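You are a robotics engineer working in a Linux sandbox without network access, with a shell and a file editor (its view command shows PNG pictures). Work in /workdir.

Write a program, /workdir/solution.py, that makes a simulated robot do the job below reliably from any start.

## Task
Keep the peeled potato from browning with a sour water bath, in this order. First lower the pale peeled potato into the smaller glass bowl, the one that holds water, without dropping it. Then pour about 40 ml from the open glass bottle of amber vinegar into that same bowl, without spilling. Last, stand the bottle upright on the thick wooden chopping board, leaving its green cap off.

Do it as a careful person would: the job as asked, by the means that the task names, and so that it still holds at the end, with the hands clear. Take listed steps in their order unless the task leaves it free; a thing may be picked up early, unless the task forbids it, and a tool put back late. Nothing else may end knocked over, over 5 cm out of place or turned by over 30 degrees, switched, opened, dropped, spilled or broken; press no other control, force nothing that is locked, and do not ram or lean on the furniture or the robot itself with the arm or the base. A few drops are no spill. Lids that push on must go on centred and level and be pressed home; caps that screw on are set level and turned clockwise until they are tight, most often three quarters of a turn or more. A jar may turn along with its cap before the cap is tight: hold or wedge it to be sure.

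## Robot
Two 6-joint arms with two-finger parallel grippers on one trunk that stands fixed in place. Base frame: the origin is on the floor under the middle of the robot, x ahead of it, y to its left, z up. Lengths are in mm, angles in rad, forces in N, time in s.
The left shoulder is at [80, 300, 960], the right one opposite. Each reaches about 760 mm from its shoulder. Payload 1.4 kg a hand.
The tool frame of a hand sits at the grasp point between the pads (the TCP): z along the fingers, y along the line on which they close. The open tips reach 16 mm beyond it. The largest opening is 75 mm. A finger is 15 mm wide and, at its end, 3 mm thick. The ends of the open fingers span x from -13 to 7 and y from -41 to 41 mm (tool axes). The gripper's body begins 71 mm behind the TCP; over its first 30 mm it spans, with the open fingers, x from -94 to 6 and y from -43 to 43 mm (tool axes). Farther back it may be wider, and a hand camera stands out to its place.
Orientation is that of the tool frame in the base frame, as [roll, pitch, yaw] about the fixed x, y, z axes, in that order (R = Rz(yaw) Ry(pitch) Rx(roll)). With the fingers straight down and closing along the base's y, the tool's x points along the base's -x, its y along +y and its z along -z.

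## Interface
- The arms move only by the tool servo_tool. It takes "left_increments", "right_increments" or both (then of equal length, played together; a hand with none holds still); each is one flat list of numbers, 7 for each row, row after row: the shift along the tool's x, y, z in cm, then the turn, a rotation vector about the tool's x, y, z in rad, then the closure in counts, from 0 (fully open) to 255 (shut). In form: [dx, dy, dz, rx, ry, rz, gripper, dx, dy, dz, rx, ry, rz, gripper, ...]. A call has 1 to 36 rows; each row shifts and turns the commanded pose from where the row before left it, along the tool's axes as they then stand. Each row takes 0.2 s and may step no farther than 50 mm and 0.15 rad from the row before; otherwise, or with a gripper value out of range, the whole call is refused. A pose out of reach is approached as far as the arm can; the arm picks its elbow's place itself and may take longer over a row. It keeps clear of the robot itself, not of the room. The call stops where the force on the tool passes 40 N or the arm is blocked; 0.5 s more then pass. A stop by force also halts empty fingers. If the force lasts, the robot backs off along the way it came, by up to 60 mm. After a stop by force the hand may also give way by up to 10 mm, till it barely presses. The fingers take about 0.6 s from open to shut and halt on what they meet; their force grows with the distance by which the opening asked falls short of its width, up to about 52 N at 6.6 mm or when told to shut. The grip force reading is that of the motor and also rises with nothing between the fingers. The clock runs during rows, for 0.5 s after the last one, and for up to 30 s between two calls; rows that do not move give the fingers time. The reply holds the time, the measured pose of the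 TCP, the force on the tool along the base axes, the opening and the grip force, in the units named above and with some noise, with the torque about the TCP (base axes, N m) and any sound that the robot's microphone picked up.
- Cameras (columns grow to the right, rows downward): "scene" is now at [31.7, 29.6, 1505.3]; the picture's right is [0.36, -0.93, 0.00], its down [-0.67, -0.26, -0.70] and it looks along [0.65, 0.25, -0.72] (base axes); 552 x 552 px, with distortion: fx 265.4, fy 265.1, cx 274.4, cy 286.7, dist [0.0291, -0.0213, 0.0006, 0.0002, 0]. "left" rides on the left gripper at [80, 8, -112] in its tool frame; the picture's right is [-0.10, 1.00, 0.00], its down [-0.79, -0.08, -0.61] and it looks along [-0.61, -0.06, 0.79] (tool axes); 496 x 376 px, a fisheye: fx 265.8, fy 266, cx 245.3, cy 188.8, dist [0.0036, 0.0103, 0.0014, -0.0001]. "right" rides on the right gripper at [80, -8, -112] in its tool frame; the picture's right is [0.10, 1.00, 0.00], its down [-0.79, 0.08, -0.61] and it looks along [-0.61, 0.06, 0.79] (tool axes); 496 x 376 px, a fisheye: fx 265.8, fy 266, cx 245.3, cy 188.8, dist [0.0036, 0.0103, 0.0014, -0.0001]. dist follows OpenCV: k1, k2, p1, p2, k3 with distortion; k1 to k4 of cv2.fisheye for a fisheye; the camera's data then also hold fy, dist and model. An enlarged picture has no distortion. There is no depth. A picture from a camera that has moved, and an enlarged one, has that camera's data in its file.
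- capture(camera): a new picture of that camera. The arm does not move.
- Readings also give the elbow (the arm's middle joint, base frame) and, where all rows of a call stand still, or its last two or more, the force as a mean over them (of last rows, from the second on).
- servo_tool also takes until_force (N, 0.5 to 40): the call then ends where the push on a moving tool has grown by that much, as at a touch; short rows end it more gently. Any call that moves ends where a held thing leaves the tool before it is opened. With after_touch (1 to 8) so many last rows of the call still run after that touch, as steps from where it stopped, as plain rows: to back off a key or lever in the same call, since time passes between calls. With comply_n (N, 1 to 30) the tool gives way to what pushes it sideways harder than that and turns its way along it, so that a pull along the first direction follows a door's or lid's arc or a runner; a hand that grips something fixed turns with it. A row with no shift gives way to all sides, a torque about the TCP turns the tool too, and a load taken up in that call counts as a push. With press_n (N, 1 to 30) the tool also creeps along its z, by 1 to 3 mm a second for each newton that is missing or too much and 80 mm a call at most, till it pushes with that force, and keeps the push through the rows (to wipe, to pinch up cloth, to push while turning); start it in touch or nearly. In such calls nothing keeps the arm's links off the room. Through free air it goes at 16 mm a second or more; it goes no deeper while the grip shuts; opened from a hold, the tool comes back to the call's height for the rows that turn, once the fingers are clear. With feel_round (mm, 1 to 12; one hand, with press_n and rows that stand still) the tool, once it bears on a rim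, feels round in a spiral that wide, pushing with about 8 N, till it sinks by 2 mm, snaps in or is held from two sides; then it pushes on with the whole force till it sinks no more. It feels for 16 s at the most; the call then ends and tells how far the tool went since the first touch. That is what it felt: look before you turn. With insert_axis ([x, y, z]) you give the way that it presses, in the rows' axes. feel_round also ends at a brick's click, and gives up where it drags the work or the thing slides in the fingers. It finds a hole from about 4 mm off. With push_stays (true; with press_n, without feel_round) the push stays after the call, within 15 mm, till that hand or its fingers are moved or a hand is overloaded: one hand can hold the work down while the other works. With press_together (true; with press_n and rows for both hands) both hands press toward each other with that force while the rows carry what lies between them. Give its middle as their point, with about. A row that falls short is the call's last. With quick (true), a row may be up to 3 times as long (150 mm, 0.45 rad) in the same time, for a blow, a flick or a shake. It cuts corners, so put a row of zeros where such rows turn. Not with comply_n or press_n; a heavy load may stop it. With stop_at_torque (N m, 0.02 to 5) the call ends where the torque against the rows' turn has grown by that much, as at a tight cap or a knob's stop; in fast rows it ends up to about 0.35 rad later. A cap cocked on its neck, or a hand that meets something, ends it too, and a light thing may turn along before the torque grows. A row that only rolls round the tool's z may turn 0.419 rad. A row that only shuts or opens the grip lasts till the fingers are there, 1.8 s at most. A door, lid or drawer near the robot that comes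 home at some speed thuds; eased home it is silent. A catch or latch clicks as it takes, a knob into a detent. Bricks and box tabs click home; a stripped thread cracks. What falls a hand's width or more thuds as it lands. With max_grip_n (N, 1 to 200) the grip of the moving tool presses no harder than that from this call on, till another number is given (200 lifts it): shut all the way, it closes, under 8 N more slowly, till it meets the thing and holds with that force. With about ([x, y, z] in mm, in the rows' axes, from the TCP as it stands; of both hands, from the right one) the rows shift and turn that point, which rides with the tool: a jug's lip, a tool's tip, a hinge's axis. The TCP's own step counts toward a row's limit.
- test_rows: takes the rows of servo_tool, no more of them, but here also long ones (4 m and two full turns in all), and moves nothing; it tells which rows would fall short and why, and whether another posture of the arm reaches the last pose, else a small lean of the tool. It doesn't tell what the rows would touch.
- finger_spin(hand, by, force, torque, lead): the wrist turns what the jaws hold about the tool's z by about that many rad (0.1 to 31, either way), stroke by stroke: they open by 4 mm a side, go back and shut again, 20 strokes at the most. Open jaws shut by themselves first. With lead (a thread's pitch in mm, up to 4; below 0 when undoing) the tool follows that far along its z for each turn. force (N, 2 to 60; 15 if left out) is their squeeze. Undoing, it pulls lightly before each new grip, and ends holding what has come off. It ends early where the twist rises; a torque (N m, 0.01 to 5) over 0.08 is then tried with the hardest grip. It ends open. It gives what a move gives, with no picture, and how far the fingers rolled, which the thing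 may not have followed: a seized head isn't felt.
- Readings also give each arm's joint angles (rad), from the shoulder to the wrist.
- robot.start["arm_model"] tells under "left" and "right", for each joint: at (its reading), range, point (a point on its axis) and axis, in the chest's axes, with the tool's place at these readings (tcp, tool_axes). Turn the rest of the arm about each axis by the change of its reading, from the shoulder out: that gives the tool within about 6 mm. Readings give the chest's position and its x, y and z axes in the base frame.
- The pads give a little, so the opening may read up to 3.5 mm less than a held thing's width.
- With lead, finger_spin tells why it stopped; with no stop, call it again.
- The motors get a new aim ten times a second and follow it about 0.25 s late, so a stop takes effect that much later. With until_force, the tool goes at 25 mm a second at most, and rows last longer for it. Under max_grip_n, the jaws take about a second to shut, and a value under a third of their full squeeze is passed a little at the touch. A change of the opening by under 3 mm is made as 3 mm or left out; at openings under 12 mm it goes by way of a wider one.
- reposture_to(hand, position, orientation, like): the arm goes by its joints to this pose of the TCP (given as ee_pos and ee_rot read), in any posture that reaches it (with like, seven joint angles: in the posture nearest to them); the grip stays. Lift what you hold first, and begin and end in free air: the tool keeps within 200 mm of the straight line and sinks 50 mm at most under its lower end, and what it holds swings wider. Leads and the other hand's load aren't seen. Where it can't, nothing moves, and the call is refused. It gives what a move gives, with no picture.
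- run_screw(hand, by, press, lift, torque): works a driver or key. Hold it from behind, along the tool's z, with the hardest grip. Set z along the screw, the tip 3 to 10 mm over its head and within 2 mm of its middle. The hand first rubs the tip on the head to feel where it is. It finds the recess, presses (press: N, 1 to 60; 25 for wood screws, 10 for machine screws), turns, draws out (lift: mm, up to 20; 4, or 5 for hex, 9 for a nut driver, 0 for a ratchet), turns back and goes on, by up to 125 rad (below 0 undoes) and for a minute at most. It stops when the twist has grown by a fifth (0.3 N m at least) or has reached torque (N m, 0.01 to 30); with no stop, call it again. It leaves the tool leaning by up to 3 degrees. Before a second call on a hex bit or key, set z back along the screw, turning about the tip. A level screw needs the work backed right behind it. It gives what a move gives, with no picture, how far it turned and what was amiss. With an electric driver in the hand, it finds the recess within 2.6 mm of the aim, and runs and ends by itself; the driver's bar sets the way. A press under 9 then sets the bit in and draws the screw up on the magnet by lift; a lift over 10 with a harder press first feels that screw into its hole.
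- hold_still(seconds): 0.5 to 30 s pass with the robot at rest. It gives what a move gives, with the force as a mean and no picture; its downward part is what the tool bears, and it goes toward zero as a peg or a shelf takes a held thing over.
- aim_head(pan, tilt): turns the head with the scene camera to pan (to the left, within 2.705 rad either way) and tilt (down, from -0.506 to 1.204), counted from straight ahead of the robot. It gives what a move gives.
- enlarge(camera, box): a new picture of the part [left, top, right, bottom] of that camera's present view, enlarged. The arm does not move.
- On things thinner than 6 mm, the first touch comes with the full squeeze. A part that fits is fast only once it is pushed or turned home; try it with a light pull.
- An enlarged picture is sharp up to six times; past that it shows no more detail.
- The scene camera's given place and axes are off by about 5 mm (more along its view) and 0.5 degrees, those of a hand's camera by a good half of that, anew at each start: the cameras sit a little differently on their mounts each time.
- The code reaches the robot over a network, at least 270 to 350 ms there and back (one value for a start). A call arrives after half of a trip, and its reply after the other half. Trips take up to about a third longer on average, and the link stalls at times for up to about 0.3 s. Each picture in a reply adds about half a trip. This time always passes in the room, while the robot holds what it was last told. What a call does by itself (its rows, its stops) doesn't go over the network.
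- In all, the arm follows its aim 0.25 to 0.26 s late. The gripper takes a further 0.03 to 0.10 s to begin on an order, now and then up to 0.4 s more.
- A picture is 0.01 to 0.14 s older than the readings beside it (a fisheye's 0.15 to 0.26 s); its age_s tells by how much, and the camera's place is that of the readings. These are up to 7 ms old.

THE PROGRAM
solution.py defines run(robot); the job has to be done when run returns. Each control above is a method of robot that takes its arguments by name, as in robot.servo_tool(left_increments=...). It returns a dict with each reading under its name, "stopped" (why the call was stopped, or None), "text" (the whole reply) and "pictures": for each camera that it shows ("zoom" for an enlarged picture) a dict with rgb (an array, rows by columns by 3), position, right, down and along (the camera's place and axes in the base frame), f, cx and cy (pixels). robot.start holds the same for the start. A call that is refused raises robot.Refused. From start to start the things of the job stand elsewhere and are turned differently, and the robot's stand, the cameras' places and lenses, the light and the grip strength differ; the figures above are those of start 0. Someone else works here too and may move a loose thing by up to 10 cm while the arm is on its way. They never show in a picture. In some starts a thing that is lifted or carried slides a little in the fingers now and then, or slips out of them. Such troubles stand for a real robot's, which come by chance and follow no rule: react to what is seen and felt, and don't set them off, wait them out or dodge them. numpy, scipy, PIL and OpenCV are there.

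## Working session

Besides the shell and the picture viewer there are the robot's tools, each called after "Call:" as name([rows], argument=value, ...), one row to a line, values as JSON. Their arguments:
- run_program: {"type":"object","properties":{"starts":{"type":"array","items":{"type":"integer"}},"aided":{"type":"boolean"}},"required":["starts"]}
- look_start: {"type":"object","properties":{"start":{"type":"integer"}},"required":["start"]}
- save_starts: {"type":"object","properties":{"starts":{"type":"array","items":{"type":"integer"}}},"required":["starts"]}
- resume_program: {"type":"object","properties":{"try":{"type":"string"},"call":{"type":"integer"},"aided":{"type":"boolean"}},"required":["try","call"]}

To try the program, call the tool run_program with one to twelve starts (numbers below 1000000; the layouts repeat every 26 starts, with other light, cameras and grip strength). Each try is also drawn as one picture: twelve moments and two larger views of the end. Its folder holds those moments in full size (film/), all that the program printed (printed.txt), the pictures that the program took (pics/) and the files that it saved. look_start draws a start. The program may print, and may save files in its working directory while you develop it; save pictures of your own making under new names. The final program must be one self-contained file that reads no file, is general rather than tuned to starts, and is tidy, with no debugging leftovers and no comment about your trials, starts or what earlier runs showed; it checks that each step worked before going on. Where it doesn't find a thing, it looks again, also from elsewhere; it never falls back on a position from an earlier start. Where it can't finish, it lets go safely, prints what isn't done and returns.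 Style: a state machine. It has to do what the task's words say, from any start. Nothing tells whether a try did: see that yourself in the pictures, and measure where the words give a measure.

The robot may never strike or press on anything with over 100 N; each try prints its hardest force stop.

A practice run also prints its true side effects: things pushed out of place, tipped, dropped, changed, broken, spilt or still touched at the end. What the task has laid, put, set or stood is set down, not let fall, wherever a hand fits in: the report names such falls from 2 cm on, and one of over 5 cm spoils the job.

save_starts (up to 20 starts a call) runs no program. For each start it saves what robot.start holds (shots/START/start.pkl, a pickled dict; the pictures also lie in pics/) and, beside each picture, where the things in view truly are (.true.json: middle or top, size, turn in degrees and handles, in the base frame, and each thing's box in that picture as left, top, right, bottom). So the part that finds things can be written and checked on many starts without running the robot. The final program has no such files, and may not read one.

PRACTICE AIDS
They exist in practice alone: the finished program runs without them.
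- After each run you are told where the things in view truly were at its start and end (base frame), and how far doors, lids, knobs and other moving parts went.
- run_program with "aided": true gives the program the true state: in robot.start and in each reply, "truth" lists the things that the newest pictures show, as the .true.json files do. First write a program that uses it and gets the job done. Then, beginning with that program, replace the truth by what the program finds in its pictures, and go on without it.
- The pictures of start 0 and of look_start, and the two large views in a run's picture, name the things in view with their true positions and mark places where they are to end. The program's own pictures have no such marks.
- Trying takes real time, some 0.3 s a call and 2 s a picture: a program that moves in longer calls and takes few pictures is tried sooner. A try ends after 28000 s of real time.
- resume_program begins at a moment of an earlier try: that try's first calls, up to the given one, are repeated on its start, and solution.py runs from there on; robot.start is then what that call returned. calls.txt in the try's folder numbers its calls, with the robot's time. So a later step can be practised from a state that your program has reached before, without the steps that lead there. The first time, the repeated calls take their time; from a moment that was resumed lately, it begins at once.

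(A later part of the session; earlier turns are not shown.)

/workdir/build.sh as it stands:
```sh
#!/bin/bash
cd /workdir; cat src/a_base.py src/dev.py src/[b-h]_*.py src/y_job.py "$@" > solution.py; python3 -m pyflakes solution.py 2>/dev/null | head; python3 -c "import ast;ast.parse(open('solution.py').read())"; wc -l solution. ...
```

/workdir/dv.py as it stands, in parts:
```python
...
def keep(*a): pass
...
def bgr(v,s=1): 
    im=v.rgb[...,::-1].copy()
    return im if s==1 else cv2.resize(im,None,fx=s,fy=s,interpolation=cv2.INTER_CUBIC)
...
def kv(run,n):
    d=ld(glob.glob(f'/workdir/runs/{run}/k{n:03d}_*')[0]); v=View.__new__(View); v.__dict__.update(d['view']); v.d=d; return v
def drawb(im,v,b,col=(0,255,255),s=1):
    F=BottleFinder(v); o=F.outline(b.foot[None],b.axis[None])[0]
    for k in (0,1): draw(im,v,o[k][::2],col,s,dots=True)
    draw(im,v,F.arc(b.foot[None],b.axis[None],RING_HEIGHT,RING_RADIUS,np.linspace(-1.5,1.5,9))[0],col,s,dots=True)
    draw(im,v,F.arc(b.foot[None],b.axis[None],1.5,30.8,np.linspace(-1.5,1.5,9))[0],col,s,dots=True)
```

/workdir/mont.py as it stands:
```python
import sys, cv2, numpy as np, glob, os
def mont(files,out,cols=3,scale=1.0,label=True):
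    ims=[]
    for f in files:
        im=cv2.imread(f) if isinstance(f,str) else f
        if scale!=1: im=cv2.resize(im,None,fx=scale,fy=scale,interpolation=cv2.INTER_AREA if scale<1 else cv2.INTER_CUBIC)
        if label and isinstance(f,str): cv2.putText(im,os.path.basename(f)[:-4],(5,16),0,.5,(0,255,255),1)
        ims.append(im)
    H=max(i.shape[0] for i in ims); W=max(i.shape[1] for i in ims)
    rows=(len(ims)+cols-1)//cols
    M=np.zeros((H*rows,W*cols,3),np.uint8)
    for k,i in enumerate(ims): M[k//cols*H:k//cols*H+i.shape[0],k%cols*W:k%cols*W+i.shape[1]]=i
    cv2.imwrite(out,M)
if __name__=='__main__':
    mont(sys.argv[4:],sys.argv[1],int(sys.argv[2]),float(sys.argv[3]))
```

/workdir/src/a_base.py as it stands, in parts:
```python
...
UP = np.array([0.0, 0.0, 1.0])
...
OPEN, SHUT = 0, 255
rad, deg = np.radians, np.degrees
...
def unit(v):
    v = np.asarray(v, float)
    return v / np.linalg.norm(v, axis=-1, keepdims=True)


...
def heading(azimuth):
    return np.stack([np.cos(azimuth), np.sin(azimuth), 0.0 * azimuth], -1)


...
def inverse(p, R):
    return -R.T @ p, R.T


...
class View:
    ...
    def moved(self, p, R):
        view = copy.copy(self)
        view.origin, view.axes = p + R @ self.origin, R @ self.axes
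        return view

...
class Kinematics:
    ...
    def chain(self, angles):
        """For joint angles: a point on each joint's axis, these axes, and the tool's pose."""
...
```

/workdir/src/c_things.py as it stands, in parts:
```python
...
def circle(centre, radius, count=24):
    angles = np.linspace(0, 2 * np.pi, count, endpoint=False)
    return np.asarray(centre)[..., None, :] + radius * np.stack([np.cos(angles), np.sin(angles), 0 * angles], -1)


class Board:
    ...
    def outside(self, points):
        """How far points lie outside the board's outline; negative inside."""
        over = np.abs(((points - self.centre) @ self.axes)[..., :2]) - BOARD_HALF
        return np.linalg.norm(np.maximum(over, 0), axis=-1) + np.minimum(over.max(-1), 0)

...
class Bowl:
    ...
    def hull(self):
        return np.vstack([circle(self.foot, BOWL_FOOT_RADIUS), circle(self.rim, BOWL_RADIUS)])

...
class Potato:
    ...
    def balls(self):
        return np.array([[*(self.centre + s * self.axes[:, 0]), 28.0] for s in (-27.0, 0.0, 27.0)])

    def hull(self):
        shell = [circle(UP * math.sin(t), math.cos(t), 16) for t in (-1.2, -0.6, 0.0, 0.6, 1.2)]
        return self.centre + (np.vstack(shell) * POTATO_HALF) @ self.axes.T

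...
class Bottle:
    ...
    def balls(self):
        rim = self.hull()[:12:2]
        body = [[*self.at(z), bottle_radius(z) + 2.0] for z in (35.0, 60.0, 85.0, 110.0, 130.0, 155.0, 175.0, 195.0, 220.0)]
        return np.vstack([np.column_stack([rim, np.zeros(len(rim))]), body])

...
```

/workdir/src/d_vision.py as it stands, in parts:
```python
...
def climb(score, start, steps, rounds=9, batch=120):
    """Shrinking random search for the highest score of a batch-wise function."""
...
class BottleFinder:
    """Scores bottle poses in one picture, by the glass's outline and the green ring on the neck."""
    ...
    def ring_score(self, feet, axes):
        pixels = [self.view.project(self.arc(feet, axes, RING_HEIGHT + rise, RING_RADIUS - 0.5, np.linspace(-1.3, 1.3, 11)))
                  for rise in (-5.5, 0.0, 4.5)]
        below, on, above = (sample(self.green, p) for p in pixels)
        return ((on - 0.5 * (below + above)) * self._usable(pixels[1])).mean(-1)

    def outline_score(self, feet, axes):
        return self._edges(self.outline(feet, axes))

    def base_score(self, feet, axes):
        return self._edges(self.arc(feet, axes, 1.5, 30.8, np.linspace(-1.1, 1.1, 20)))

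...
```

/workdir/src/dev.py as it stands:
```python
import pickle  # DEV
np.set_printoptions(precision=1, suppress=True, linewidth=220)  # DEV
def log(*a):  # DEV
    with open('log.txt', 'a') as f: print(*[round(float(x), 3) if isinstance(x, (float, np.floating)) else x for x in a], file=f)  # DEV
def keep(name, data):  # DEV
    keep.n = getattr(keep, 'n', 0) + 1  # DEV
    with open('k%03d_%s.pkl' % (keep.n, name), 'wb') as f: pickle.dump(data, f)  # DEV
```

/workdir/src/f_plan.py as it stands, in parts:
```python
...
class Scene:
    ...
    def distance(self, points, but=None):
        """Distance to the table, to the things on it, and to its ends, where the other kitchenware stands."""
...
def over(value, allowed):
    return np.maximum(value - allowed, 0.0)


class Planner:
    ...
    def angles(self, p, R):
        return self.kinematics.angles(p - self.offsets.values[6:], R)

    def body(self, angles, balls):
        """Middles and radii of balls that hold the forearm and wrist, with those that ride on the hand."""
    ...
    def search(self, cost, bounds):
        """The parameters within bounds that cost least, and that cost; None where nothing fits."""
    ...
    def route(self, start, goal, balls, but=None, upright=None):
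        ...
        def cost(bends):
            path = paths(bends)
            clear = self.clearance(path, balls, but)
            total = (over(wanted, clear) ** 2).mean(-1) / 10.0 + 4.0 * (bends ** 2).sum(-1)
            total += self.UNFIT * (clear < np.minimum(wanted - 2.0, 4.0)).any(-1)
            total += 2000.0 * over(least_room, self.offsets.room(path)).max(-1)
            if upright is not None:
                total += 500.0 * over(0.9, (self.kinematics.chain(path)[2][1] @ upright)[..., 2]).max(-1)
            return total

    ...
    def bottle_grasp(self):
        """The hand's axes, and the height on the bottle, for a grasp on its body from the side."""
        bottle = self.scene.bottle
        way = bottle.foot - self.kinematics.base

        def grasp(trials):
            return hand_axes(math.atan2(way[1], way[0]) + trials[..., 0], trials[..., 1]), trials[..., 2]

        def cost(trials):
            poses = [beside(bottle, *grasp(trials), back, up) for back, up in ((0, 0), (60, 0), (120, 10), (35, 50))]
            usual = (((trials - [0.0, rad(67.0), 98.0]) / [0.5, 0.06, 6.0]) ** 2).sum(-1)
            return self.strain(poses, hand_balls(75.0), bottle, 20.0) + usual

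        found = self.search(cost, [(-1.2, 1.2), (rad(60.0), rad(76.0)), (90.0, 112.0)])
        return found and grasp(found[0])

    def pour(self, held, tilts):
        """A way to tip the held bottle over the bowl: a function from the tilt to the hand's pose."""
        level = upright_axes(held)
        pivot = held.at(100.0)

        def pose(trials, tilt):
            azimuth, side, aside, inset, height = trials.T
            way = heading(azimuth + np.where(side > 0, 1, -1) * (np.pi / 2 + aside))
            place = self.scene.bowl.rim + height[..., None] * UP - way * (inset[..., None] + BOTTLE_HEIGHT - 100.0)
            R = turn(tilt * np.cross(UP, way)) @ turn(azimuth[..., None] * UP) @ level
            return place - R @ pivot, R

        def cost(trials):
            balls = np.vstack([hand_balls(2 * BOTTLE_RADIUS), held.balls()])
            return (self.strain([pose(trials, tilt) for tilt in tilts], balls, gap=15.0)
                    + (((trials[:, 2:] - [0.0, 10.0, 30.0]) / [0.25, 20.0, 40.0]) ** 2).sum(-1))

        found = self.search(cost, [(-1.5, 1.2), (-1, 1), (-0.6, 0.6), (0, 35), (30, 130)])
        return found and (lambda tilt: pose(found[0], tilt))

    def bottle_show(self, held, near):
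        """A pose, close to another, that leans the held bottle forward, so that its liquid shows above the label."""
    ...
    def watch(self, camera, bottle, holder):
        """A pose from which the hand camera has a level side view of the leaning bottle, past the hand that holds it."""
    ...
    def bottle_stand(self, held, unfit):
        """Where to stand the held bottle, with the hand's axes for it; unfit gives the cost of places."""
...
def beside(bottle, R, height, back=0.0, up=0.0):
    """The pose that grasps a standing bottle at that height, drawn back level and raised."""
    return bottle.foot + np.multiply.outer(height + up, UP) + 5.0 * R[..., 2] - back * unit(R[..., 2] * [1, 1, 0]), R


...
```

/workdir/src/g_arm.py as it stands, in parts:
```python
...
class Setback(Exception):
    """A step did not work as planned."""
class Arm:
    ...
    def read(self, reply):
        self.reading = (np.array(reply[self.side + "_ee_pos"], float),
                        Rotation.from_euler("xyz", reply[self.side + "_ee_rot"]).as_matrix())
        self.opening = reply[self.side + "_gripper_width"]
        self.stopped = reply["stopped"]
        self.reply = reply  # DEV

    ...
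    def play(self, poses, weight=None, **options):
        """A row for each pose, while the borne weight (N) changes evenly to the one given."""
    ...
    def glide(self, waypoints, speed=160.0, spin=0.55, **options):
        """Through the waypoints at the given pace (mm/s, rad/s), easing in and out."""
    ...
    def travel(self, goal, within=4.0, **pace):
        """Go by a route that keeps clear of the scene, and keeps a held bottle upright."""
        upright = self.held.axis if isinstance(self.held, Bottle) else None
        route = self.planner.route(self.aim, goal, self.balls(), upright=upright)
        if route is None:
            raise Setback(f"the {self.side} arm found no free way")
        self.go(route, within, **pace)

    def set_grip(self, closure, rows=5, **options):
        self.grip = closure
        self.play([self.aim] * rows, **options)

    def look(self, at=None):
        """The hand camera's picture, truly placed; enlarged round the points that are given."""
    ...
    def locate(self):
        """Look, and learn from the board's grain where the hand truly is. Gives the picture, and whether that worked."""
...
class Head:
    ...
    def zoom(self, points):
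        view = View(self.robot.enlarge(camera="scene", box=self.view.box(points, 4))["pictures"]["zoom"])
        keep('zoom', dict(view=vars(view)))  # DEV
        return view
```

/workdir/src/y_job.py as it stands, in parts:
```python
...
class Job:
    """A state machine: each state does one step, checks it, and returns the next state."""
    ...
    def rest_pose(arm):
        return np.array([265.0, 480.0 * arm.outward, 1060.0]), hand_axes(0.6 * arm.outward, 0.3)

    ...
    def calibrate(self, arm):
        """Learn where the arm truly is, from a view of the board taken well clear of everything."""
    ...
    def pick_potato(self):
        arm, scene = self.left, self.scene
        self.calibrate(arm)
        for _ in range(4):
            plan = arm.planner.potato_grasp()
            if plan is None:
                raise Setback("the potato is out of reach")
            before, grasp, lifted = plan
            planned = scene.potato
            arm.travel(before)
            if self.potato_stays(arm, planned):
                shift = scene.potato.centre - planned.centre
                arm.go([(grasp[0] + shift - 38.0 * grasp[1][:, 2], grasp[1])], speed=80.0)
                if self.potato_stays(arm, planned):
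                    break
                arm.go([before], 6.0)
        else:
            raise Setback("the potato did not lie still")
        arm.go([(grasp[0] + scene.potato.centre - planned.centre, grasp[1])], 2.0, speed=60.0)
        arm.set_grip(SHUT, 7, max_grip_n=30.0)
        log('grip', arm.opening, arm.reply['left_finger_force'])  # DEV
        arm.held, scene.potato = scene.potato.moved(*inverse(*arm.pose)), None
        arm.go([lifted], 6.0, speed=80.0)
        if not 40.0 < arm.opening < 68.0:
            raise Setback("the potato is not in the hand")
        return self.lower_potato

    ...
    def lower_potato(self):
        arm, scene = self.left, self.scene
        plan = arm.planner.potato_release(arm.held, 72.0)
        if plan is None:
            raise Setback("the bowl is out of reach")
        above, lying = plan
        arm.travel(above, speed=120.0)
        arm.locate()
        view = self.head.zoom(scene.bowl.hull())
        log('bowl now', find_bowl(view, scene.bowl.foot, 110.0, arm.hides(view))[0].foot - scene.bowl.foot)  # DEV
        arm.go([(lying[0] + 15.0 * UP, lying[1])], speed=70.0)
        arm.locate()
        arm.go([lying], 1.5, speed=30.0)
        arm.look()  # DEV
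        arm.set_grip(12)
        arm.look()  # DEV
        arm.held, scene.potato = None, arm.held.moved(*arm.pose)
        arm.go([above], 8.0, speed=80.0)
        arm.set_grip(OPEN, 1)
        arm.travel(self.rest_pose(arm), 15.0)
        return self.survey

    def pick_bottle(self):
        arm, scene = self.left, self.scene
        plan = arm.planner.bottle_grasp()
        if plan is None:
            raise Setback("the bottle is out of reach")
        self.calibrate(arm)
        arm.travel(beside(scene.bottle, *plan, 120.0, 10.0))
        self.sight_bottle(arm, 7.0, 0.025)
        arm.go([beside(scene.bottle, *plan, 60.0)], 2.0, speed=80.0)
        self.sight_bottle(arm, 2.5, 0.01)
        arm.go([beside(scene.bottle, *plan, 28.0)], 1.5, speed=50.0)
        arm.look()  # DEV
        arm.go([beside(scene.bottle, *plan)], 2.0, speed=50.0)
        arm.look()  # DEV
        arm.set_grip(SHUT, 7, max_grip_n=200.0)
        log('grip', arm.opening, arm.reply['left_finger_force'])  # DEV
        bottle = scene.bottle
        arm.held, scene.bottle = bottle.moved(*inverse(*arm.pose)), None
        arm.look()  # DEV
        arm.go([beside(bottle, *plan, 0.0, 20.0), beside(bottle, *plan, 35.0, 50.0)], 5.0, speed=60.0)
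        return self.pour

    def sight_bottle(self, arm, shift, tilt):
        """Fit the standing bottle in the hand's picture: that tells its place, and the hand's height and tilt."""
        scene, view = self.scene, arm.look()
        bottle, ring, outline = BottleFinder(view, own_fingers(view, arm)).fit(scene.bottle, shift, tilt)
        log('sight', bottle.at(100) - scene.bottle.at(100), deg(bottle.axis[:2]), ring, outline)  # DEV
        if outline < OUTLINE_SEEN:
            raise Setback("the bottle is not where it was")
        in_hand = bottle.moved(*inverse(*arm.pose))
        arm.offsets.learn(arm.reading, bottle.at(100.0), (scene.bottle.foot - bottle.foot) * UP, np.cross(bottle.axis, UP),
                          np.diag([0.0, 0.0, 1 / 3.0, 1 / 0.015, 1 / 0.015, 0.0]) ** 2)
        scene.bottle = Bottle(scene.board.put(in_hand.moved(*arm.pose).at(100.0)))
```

```bash
cd /workdir; python3 - <<'E'
s=open('/workdir/src/f_plan.py').read()
s=s.replace('''            azimuth, side, aside, inset, height = trials.T
            way = heading(azimuth + np.where(side > 0, 1, -1) * (np.pi / 2 + aside))
''','''            azimuth, aside, inset, height = trials.T
            way = heading(azimuth - np.pi / 2 + aside)
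''')
s=s.replace('''                    + (((trials[:, 2:] - [0.0, 10.0, 30.0]) / [0.25, 20.0, 40.0]) ** 2).sum(-1))

        found = self.search(cost, [(-1.5, 1.2), (-1, 1), (-0.6, 0.6), (0, 35), (30, 130)])''','''                    + (((trials - [0.0, 0.0, 15.0, 30.0]) / [0.4, 0.25, 10.0, 40.0]) ** 2).sum(-1))

        found = self.search(cost, [(-1.0, 0.8), (-0.6, 0.6), (0, 35), (30, 130)])''')
s=s.replace('"""A way to tip the held bottle over the bowl: a function','"""A way to tip the held bottle over the bowl from its left: a function')
s=s.replace("for back, up in ((0, 0), (60, 0), (120, 10), (35, 50))]","for back, up in ((0, 0), (60, 0), (140, 35), (35, 50))]")
s=s.replace("rad(67.0), 98.0]) / [0.5, 0.06, 6.0])","rad(67.0), 95.0]) / [0.5, 0.06, 6.0])").replace("(90.0, 112.0)])","(86.0, 112.0)])")
s=s.replace('''                total += 500.0 * over(0.9, (self.kinematics.chain(path)[2][1] @ upright)[..., 2]).max(-1)
''','''                standing = (self.kinematics.chain(path)[2][1] @ upright)[..., 2]
                total += 500.0 * over(standing[:, [0, -1]].min() - 0.1, standing).max(-1)
''')
open('/workdir/src/f_plan.py','w').write(s)

s=open('/workdir/src/y_job.py').read()
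s=s.replace("        arm.go([lifted], 6.0, speed=80.0)\n","        arm.play([arm.aim] * 2, POTATO_WEIGHT)\n        arm.go([lifted], 8.0, speed=80.0)\n")
s=s.replace('''        arm.look()  # DEV
        arm.set_grip(12)
        arm.look()  # DEV
''','''        arm.play([lying] * 3, 0.0)
        arm.set_grip(12)
''')
a=s.index("    def pick_bottle(self):"); b=s.index("    def sight_bottle(self")
s=s[:a]+'''    def pick_bottle(self):
        arm, scene = self.left, self.scene
        self.calibrate(self.right)
        self.right.travel(self.rest_pose(self.right), 15.0)
        plan = arm.planner.bottle_grasp()
        if plan is None:
            raise Setback("the bottle is out of reach")
        self.calibrate(arm)
        arm.travel(beside(scene.bottle, *plan, 140.0, 35.0), 6.0)
        self.sight_bottle(arm, 7.0, 0.025)
        arm.go([beside(scene.bottle, *plan, 60.0)], speed=80.0)
        self.sight_bottle(arm, 2.5, 0.01)
        arm.go([beside(scene.bottle, *plan)], speed=50.0)
        arm.look()  # DEV
        arm.set_grip(SHUT, 7, max_grip_n=200.0)
        log('grip', arm.opening, arm.reply['left_finger_force'])  # DEV
        bottle = scene.bottle
        arm.held, scene.bottle = bottle.moved(*inverse(*arm.pose)), None
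        arm.play([arm.aim] * 8, BOTTLE_WEIGHT)
        arm.go([beside(bottle, *plan, 0.0, 25.0), beside(bottle, *plan, 35.0, 50.0)], 6.0, speed=50.0)
        arm.look()  # DEV
        return self.pour

    def stand_bottle(self):
        arm, scene = self.left, self.scene
        plan = arm.planner.bottle_stand(arm.held, lambda foot: (over(scene.board.outside(foot), -75.0) / 10.0) ** 2
                                        + (over(100.0, scene.bowl.distance(foot + BOWL_HEIGHT * UP)) / 15.0) ** 2)
        foot, R = plan
        p = foot - R @ arm.held.foot
        arm.travel((p + 45.0 * UP, R), speed=110.0)
        arm.locate()
        arm.go([(p + 15.0 * UP, R)], 2.5, speed=30.0)
        arm.look()  # DEV
        for k in range(10):  # DEV
            arm.glide([(p + (12.0 - 3 * k) * UP, R)], speed=15.0)  # DEV
        arm.play([(p, R)] * 10, 0.0)
        arm.look()  # DEV
        arm.set_grip(OPEN)
        arm.held, scene.bottle = None, Bottle(foot)
        arm.look()  # DEV
        away = unit(R[:, 2] * [1, 1, 0])
        arm.go([(p - 70.0 * away + 10.0 * UP, R), (p - 110.0 * away + 40.0 * UP, R)], 10.0, speed=60.0)
        arm.look()  # DEV
        arm.travel(self.rest_pose(arm), 15.0)
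        return None

'''+s[b:]
open('/workdir/src/y_job.py','w').write(s)
E
cat > src/z_x5.py <<'E'

    def pour(self):
        arm, eye, scene = self.left, self.right, self.scene
        tipped = arm.planner.pour(arm.held, rad([30, 55, 75, 92]))
        shown = arm.planner.bottle_show(arm.held, tipped(rad(60)))
        arm.travel(shown, speed=110.0)
        eye.planner.reserved = [arm.planner.body(arm.planner.angles(*pose), arm.balls()) for pose in (shown, tipped(rad(45)), tipped(rad(85)))]
        eye.travel(eye.planner.watch(eye.camera, arm.held.moved(*shown), shown), 6.0)
        def measure():
            b = arm.held.moved(*arm.pose)
            eye.look(np.vstack([circle(b.at(z), 50.0, 8) + dz * UP for z in (110, 215) for dz in (-35, 35)]))
            keep('holder', dict(pose=arm.pose, held=vars(arm.held), opening=arm.opening))
        eye.look(); measure()
        for tilt in (81, 83, 84, 85, 86, 87):
            arm.travel(tipped(rad(60)), 8.0, speed=110.0)
            arm.go([tipped(rad(t)) for t in np.linspace(60, 75, 4)[1:]], spin=0.3)
            arm.glide([tipped(rad(t)) for t in np.linspace(75, tilt, 4)[1:]], spin=0.12)
            t0 = arm.reply['time_s']; b = arm.held.moved(*arm.pose)
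            log('SIP', tilt, deg(math.acos(b.axis[2])), b.at(233) - scene.bowl.rim)
            if tilt in (84, 86): eye.look(); self.head.zoom(np.vstack([scene.bowl.hull(), b.hull()]))
            arm.play([arm.aim] * 8); b = arm.held.moved(*arm.pose)
            log('SIP', tilt, deg(math.acos(b.axis[2])), arm.reply['time_s'] - t0)
            arm.glide([tipped(rad(t)) for t in np.linspace(tilt, 60, 5)[1:]], spin=0.5)
            arm.travel(shown, 5.0, speed=110.0)
            measure()
        eye.travel(self.rest_pose(eye), 15.0)
        return self.stand_bottle


def run(robot):
    job = Job(robot)
    state = job.clear_view
    while state:
        log('STATE', state.__name__)
        try:
            state = state()
        except Setback as e:
            log('SETBACK', e); print(e); break
E
./build.sh src/z_x5.py
```

```text
1415 solution.py
```

Call:
run_program(starts=[2])

```text
start 2: the program ran to its end; ended at 330 s after 162 calls; force stops 0; side effects: none; picture: runs/011_start2/film.png
truly, at the start (base frame, mm): peeled potato middle [572.0, 62.0, 983.0], turned 0.0 degrees; glass water bowl middle [590.0, 218.0, 1003.0], turned 90.0 degrees; vinegar bottle middle [526.0, -140.0, 1038.0], turned -116.0 degrees; chopping board middle [590.0, 228.0, 940.0], turned 90.0 degrees; woven placemat middle [609.0, -202.0, 921.0], its own corners [[849.0, -398.0, 921.0], [849.0, -7.0, 921.0], [369.0, -8.0, 921.0], [372.0, -396.0, 921.0]], 100% lying open; lid middle [650.0, -180.0, 929.0], turned 90.0 degrees; potato middle [575.0, 607.0, 997.0], turned 33.0 degrees; potato middle [602.0, 555.0, 1008.0], turned -175.0 degrees; potato middle [577.0, 670.0, 976.0], turned 84.0 degrees; saucepan lid middle [492.0, -652.0, 1035.0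], turned -70.0 degrees; saucepan middle [520.0, -730.0, 969.0], turned -70.0 degrees; woven placemat middle [609.0, 664.0, 921.0], its own corners [[849.0, 469.0, 921.0], [849.0, 859.0, 921.0], [369.0, 859.0, 921.0], [369.0, 469.0, 921.0]], 100% lying open; large glass bowl middle [642.0, 634.0, 979.0], turned 90.0 degrees
truly, at the end (base frame, mm): glass water bowl middle [590.0, 218.0, 1003.0], turned 90.0 degrees; vinegar bottle middle [435.0, 359.0, 1076.0], turned -64.0 degrees; chopping board middle [590.0, 228.0, 940.0], turned 90.0 degrees; saucepan lid middle [492.0, -652.0, 1035.0], turned -70.0 degrees; saucepan middle [520.0, -730.0, 969.0], turned -70.0 degrees; potato middle [575.0, 607.0, 997.0], turned 33.0 degrees; potato middle [602.0, 555.0, 1008.0], turned -175.0 degrees; potato middle [577.0, 670.0, 976.0], turned 84.0 degrees; woven placemat middle [609.0, 664.0, 921.0], its own corners [[849.0, 469.0, 921.0], [849.0, 859.0, 921.0], [369.0, 859.0, 921.0], [369.0, 469.0, 921.0]], 100% lying open; large glass bowl middle [642.0, 634.0, 979.0], turned 90.0 degrees; potato middle [675.0, 566.0, 992.0], turned 46.0 degrees; potato middle [653.0, 656.0, 1003.0], turned -178.0 degrees; potato middle [622.0, 723.0, 1022.0], turned -175.0 degrees
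```

View /workdir/runs/011_start2/film.png

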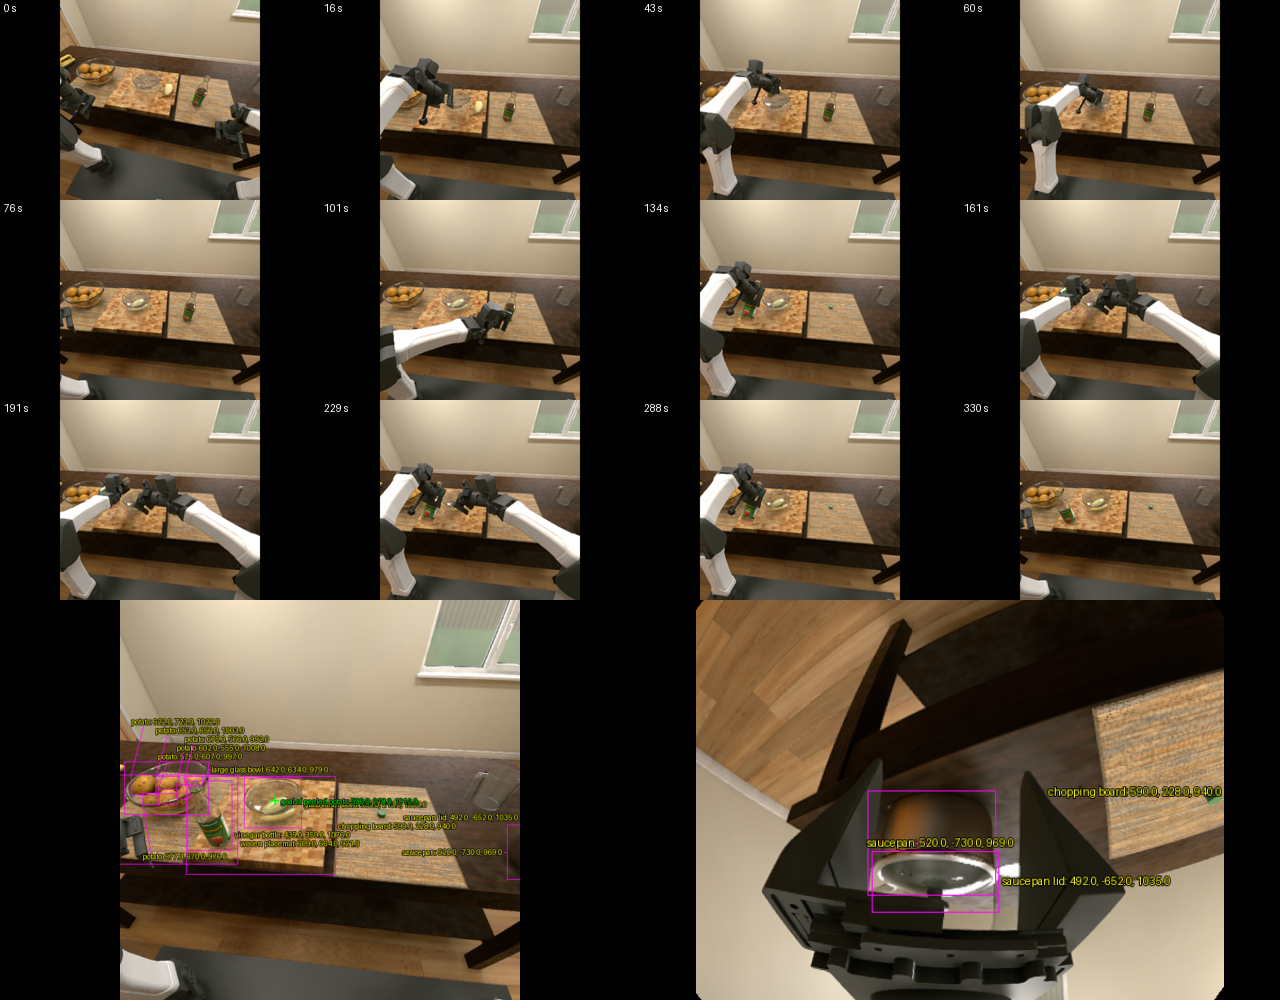

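```bash
cd /workdir; grep -v "  move" runs/011_start2/log.txt | cut -c1-130 | grep -v "^route" | tail -52; ls runs/011_start2 | tr '\n' ' '; tail -32 runs/011_start2/log.txt | grep move | cut -c1-130
```

```text
bottle [ 529.2 -136.3  919.5] [-0.  0.  1.] 0.842 0.737
STATE pick_potato
plan [410.49, 223.17, 1113.09, -0.27, 0.5, -0.28] -5.6
mount [ 0.7  3.1 -2.3] 0.757
locate 164 158 0.139 [-5.2  3.8 -1.3] [-0.6 -4.5 -2. ]
plan [-0.32, 0.02, -0.8, 0.13, 1.96, 0.08] 1.793
locate 89 74 0.281 [-5.5  2.  -6.2] [ 0.5  0.7 -0.3]
potato [583.1  66.2   0. ] 0.317 0.729
potato at [11.1 -0.3  0. ] 0.615
locate 118 102 0.289 [-2.   0.6 -1.1] [-0.  -0.  -0.1]
potato [580.4  67.6   0.1] 0.362 0.708
potato at [8.4 1.2 0. ] 3.456
grip 53.1 29.3
STATE lower_potato
plan [-0.57, -0.75, -0.04, -1.86, -0.86, 0.2] 1.262
bowl [588.2 219.4] 0.999 0.195
bowl now [0.2 1.7 0. ]
locate 44 42 0.119 [-2.4  2.7  1.6] [-0.1 -0.9 -0.1]
STATE survey
find board (np.float64(41.421702364216685), (np.float64(585.0), np.float64(235.0), np.float64(0.0)), np.float64(0.4470784052128223
board [588.2 228.7  -0. ] 0.495
bowl [587.8 217.8] 0.875 0.161
potato [598.7 221.7   2.2] 0.48 0.722
bottle [ 529.8 -136.5  918.7] [-0.  0.  1.] 0.847 0.739
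STATE pick_bottle
plan [365.33, 14.1, 1150.51, 0.83, 0.68, -0.4] -4.631
mount [-1.1  2.8  4.2] 0.755
locate 90 86 0.171 [-5.3  6.8 -1.9] [ 1.9 -0.8  0.6]
plan [0.19, 1.17, 95.09] 0.146
plan [418.12, 226.07, 1094.38, -0.16, 0.5, -0.14] -5.41
locate 122 120 0.146 [ 3.5 -3.4  1.3] [-0.1 -0.6  0.3]
sight [ 14.8 -18.    2. ] [0.5 1.1] 0.0 0.76
sight [-5.2  4.6  3.9] [0.7 0.5] 0.0 0.678
grip 62.0 50.6
STATE pour
plan [-0.0, 0.06, 15.54, 77.12] 1.523
plan [-104.42, 96.95, 55.93, -0.2, -0.17] 3.194
plan [-79.94, -300.93, 10.26, 1.16, 1.27, -0.47] 0.315
SIP 81 81.222 [-2.7 17.5 99.8]
SIP 81 81.174 2.6
SIP 83 82.802 [ -4.   17.2 100.9]
SIP 83 83.068 2.7
SIP 84 83.726 [-3.9 16.4 99. ]
SIP 84 83.742 3.6
SIP 85 85.037 [-3.9 16.7 93.4]
SIP 85 85.035 2.6
SIP 86 86.209 [-2.6 15.  89.6]
SIP 86 86.311 3.9
SIP 87 87.407 [-1.4 15.9 89.8]
SIP 87 87.405 2.5
STATE stand_bottle
plan [-129.87, 139.79, 0.0] 0.0
calls.txt film film.png joints.txt k001_head.pkl k002_zoom.pkl k003_zoom.pkl k004_zoom.pkl k005_left.pkl k006_left.pkl k007_left.pkl k008_left.pkl k009_zoom.pkl k010_left.pkl k011_head.pkl k012_zoom.pkl k013_zoom.pkl k014_zoom.pkl k015_right.pkl k016_left.pkl k017_left.pkl k018_left.pkl k019_left.pkl k020_left.pkl k021_right.pkl k022_right.pkl k023_holder.pkl k024_right.pkl k025_holder.pkl k026_right.pkl k027_holder.pkl k028_right.pkl k029_zoom.pkl k030_right.pkl k031_holder.pkl k032_right.pkl k033_holder.pkl k034_right.pkl k035_zoom.pkl k036_right.pkl k037_holder.pkl k038_right.pkl k039_holder.pkl k040_left.pkl k041_left.pkl k042_left.pkl k043_left.pkl k044_left.pkl log.txt pics printed.txt solution.py   move l 11 [ 584.   370.6 1128.9] err [-0.5  0.2  6.7] [ 0.4 -0.2  0. ] w 62.0 t 271.4
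  move l 8 [ 584.1  370.4 1128.7] err [-0.4  0.   6.5] [ 0.4 -0.2  0. ] w 62.0 t 273.9
  move l 7 [ 589.1  366.8 1109.9] err [  4.6  -2.7 -10.7] [1.3 1.  0. ] w 62.0 t 276.3
  move l 13 [ 467.9  319.6 1071.8] err [ 1.3 -2.3 -0.8] [ 0.3  0.1 -1.3] w 62.0 t 280.1
  move r 28 [ 267.9 -482.2 1063.9] err [ 2.9 -2.2  3.9] [-0.3 -0.9  0.5] w 74.9 t 288.2
  move l 10 [ 469.7  366.3 1100.3] err [ 5.2 -2.9 -0.7] [ 0.9  0.3 -1.2] w 62.0 t 291.4
  move l 2 [ 468.3  369.2 1102.9] err [ 3.8 -0.   1.8] [ 0.3 -0.1 -0.5] w 62.0 t 292.7
  move l 2 [ 465.   368.9 1102.4] err [ 0.6 -0.3  1.3] [ 0.1 -0.3 -0.2] w 62.0 t 294.0
  move l 8 [ 462.7  369.2 1070.8] err [-1.7 -0.  -0.2] [ 0.2  0.2 -0. ] w 62.0 t 297.2
  move l 4 [ 462.6  368.9 1066.2] err [-1.9 -0.3 -1.8] [ 0.2  0.2 -0. ] w 62.0 t 299.5
  move l 4 [ 462.1  368.5 1063.4] err [-2.3 -0.6 -1.6] [ 0.2  0.2 -0. ] w 62.0 t 301.2
  move l 4 [ 462.   368.8 1060.9] err [-2.5 -0.4 -1.2] [ 0.1  0.2 -0.1] w 62.0 t 302.9
  move l 4 [ 462.3  368.8 1058.2] err [-2.1 -0.4 -0.9] [ 0.1  0.2 -0.1] w 62.0 t 304.6
  move l 4 [ 462.4  368.9 1056.1] err [-2.  -0.3  0.1] [ 0.2 -0.1  0.1] w 62.0 t 306.4
  move l 4 [ 462.3  368.9 1052.7] err [-2.2 -0.3 -0.3] [ 0.2 -0.1 -0. ] w 62.0 t 308.1
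  move l 4 [ 463.   368.1 1051.4] err [-1.4 -1.1  1.3] [ 0.3 -0.5 -0. ] w 62.0 t 309.8
  move l 4 [ 464.1  369.1 1051.3] err [-0.4 -0.1  4.2] [ 0.3 -0.9 -0.1] w 62.0 t 311.5
  move l 4 [ 464.9  368.6 1051.5] err [ 0.5 -0.6  7.4] [ 0.4 -1.5  0. ] w 62.0 t 313.2
  move l 4 [ 466.1  368.4 1051.1] err [ 1.7 -0.8 10. ] [ 0.5 -2.2 -0.1] w 62.0 t 315.0
  move l 10 [ 462.3  368.5 1050.1] err [-2.1 -0.7 -5.9] [ 0.  -0.1  0.3] w 62.0 t 317.9
  move l 5 [ 461.6  369.1 1049.2] err [-2.9 -0.1 -6.8] [-0.2  0.2  0.3] w 74.9 t 320.6
  move l 13 [ 356.2  349.6 1083.8] err [  0.2  -1.  -12.2] [-0.2  1.2  0.1] w 74.9 t 324.8
  move l 2 [ 355.   350.  1090.8] err [-1.1 -0.6 -5.2] [-0.1  0.5  0.1] w 74.9 t 326.1
  move l 12 [ 261.1  475.6 1058.4] err [-3.9 -4.4 -1.6] [-0.6 -0.2  0. ] w 74.9 t 330.2
```

```bash
cd /workdir; cat > t14.py <<'E'
from dv import *
R='011_start2'
ims=[]
for n in (17,18,19,21,28,34):
    v=kv(R,n); im=bgr(v)
    if n==17:
        drawb(im,v,Bottle([529.8,-136.5,921])); drawb(im,v,Bottle([544.6,-154.5,923]),(255,0,255))
    ims.append(im)
for n in (22,24,26,30,32,36):
    v=kv(R,n); print(v.rgb.shape,v.focal); ims.append(cv2.resize(bgr(v),(496,376)))
mont(ims,'dbg/a.png',3)
E
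python3 t14.py
```

```text
(496, 496, 3) [525.5 525.5]
(496, 496, 3) [512.9 512.9]
(496, 496, 3) [522.4 522.4]
(496, 496, 3) [512.4 512.4]
(496, 496, 3) [510.9 510.9]
(496, 496, 3) [513.7 513.7]
```

View /workdir/dbg/a.png

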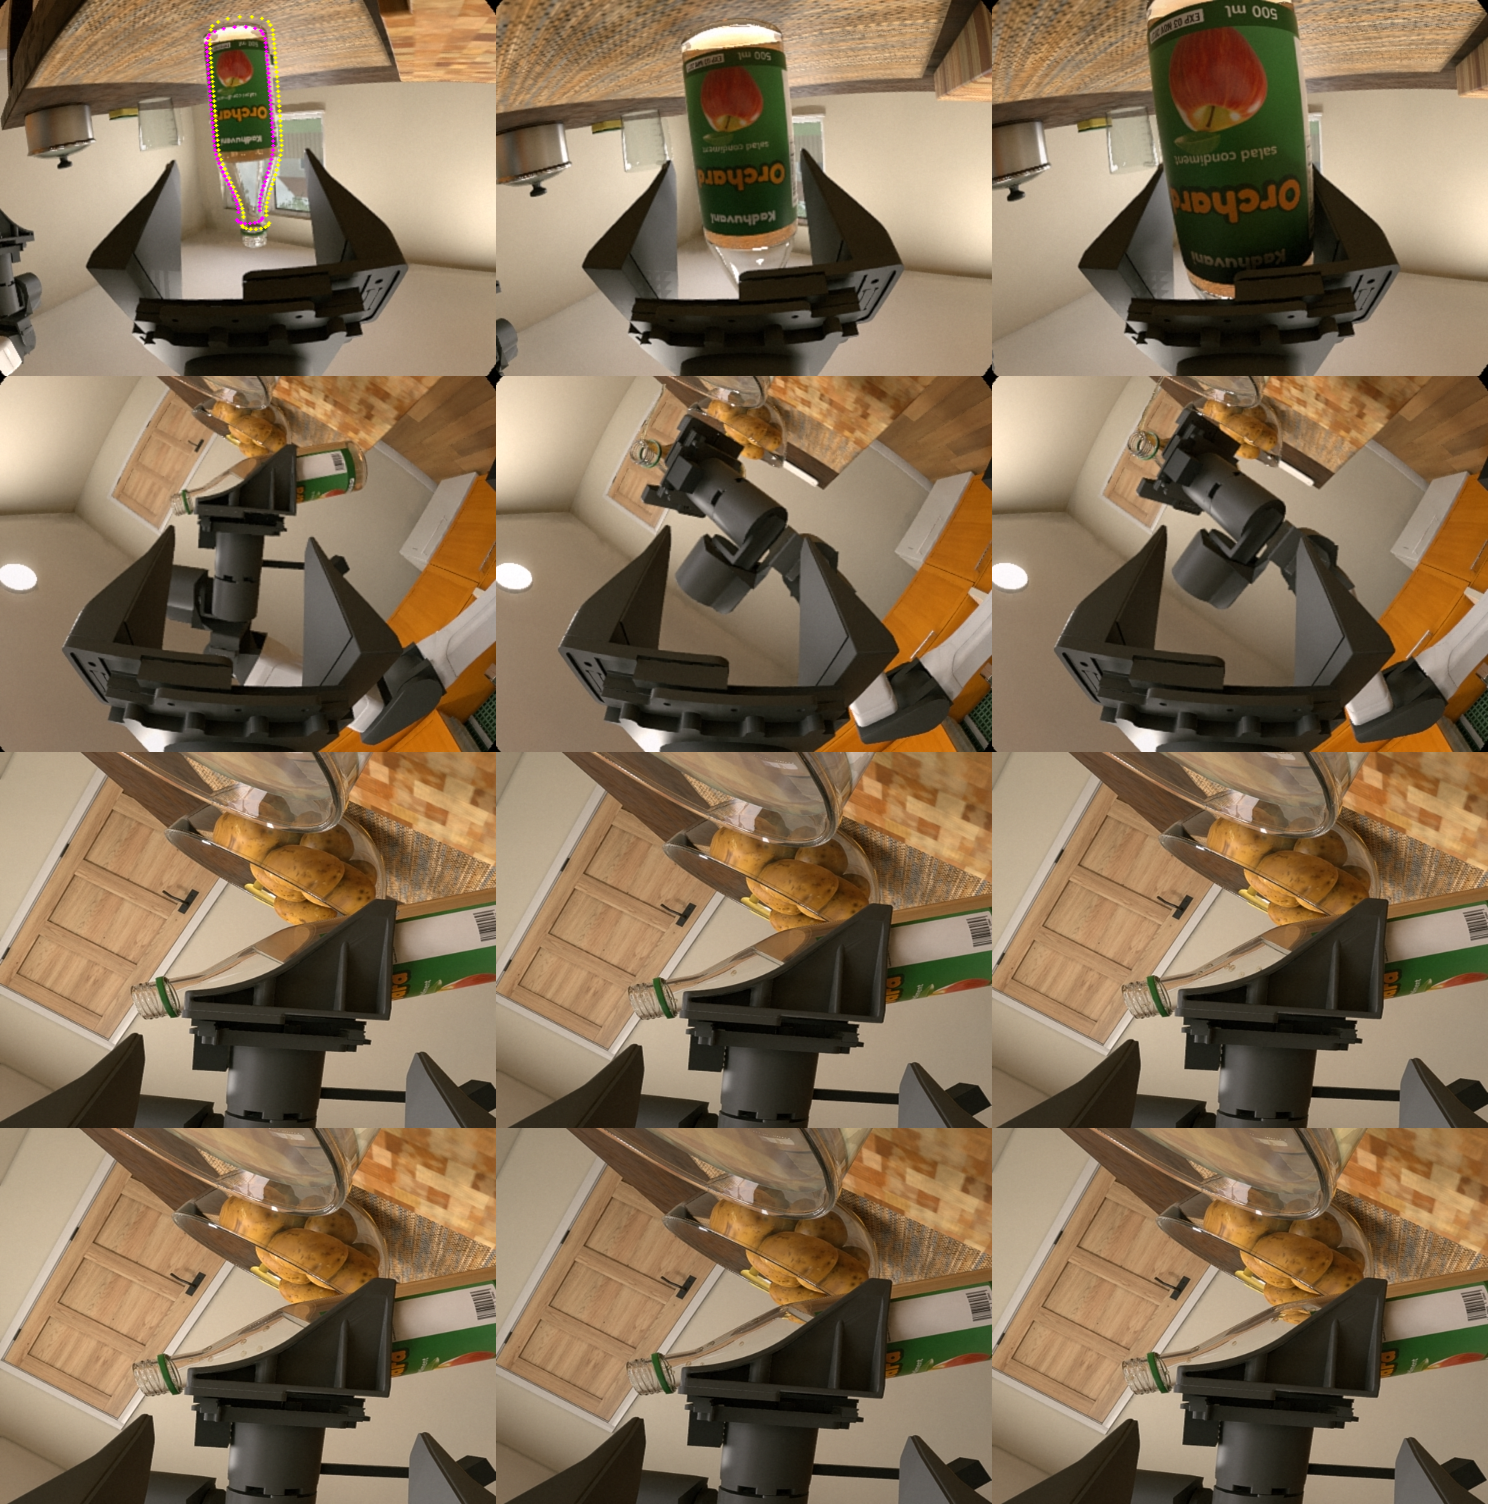

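```bash
cd /workdir; cat > t14.py <<'E'
from dv import *
R='011_start2'
v=kv(R,17); g=Bottle([529.8,-136.5,921]); way=unit((g.foot-v.origin)*[1,1,0]); ims=[]
F=BottleFinder(v); side=np.cross(UP,way)
for d in (-10,-5,0,5,10,15,22):
    def poses(t):
        axes=unit(UP+t[:,2:3]*way+t[:,3:4]*side); return g.at(120)+d*way+t[:,:1]*side+t[:,1:2]*UP-120*axes,axes
    def score(t):
        f,a=poses(t); return F.outline_score(f,a)+.15*F.ring_score(f,a)+.1*F.base_score(f,a)
    t=np.random.default_rng(0).normal(size=(3000,4))*[5,5,.02,.02]
    b,s=climb(score,t[score(t).argmax()],[1.5,1.5,.008,.008]); f,a=poses(b[None])
    print(d,b[:2],deg(b[2:]),'%.3f outline %.3f ring %.3f base %.3f'%(s,F.outline_score(f,a)[0],F.ring_score(f,a)[0],F.base_score(f,a)[0]))
    if d in (0,10,22):
        im=bgr(v,4); drawb(im,v,Bottle(f[0],a[0]),s=4); ims.append(im[40:1020,780:1160])
ims.append(bgr(v,4)[40:1020,780:1160])
cv2.imwrite('dbg/a.png',np.hstack(ims))
E
python3 t14.py
```

```text
-10 [-3.  -0.8] [-4.   1.6] 0.699 outline 0.616 ring 0.298 base 0.380
-5 [-3.2  5.2] [-0.6  1.2] 0.688 outline 0.613 ring 0.204 base 0.441
0 [-2.7  5.1] [-1.1  1.4] 0.741 outline 0.633 ring 0.299 base 0.630
5 [-4.   8.3] [0.3 0.6] 0.762 outline 0.625 ring 0.349 base 0.841
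10 [-5.5 -8. ] [-2.4  1.7] 0.757 outline 0.722 ring -0.004 base 0.361
15 [-5.5  2.8] [-2.1  1.8] 0.822 outline 0.738 ring -0.005 base 0.844
22 [-6.7  1.3] [0.2 0.8] 0.843 outline 0.758 ring -0.000 base 0.847
```

View /workdir/dbg/a.png

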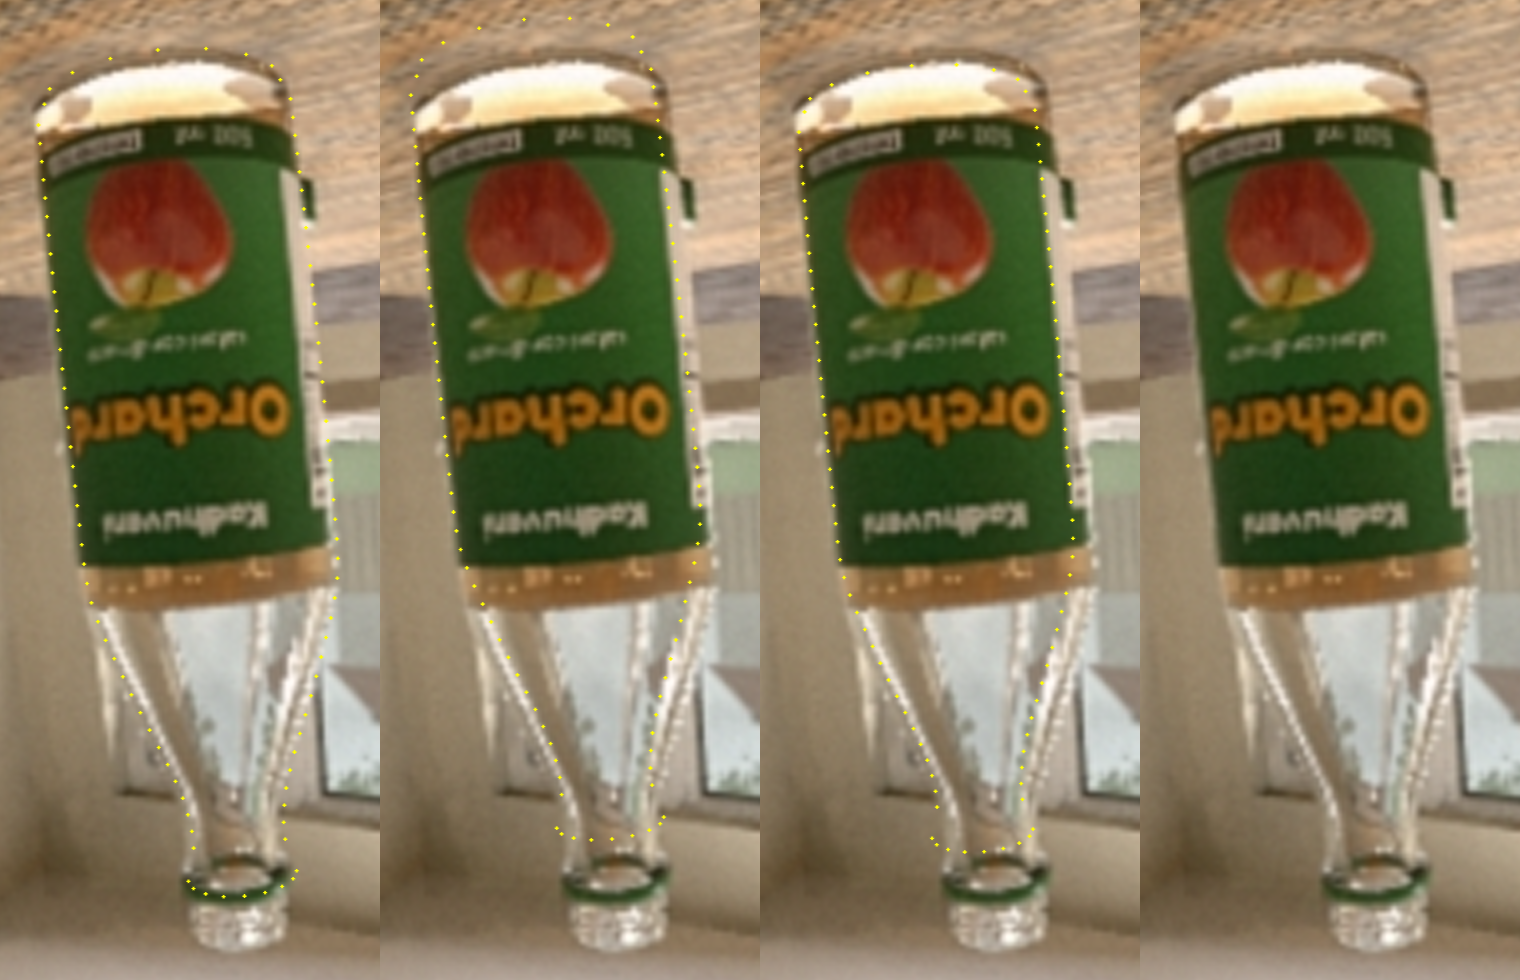

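```bash
cd /workdir; cat > t14.py <<'E'
from dv import *
R='011_start2'; ims=[]
for n in (22,24,26,30,32,36,38):
    v=kv(R,n); ims.append(bgr(v,2.5)[380:800,280:1030])
ims.append(cv2.resize(bgr(kv(R,35)),(420,420)))
mont(ims,'dbg/a.png',2)
E
python3 t14.py; cat > t17.py <<'E'
import numpy as np,sys,glob
np.set_printoptions(precision=1,suppress=True,linewidth=200)
for run in sys.argv[1:]:
  D=np.loadtxt(f'runs/{run}/joints.txt'); side,n,w=D[:,:3].T; T,M,C,co,tr=np.split(D[:,3:],5,1)
  for sd in (1,-1):
   for name,sel in (('free',w<3),('load',w>3)):
    s=sel&(side==sd)&(n>2)
    if s.sum()<4: continue
    e=1000*(M-T-tr)[s]-1000*float(0)*co[s]; out=[]
    for j in range(6):
        A=np.c_[np.ones(s.sum()),co[s,j]]; x=np.linalg.lstsq(A,e[:,j],rcond=None)[0]; out.append('%4.0f%+4.0fc ±%2.0f'%(x[0],x[1],np.std(e[:,j]-A@x)))
    print(run,sd,name,s.sum(),' | '.join(out))
E
python3 t17.py 011_start2
```

```text
011_start2 1 free 23   -2  -3c ± 3 |    0 -13c ± 6 |   -3  +2c ±11 |    5  +2c ±12 |   -0  -4c ± 6 |   -4  -5c ± 5
011_start2 1 load 51   -1  -4c ± 2 |    1 -11c ± 7 |  -11  -6c ± 8 |   16  -6c ±12 |    5  -2c ± 6 |   -8  -8c ± 4
011_start2 -1 free 5   -2  -4c ± 5 |  104-109c ± 7 |   -2 -16c ± 6 |   -2  -8c ± 6 |    1  -6c ± 3 |   -2  -2c ± 4
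```

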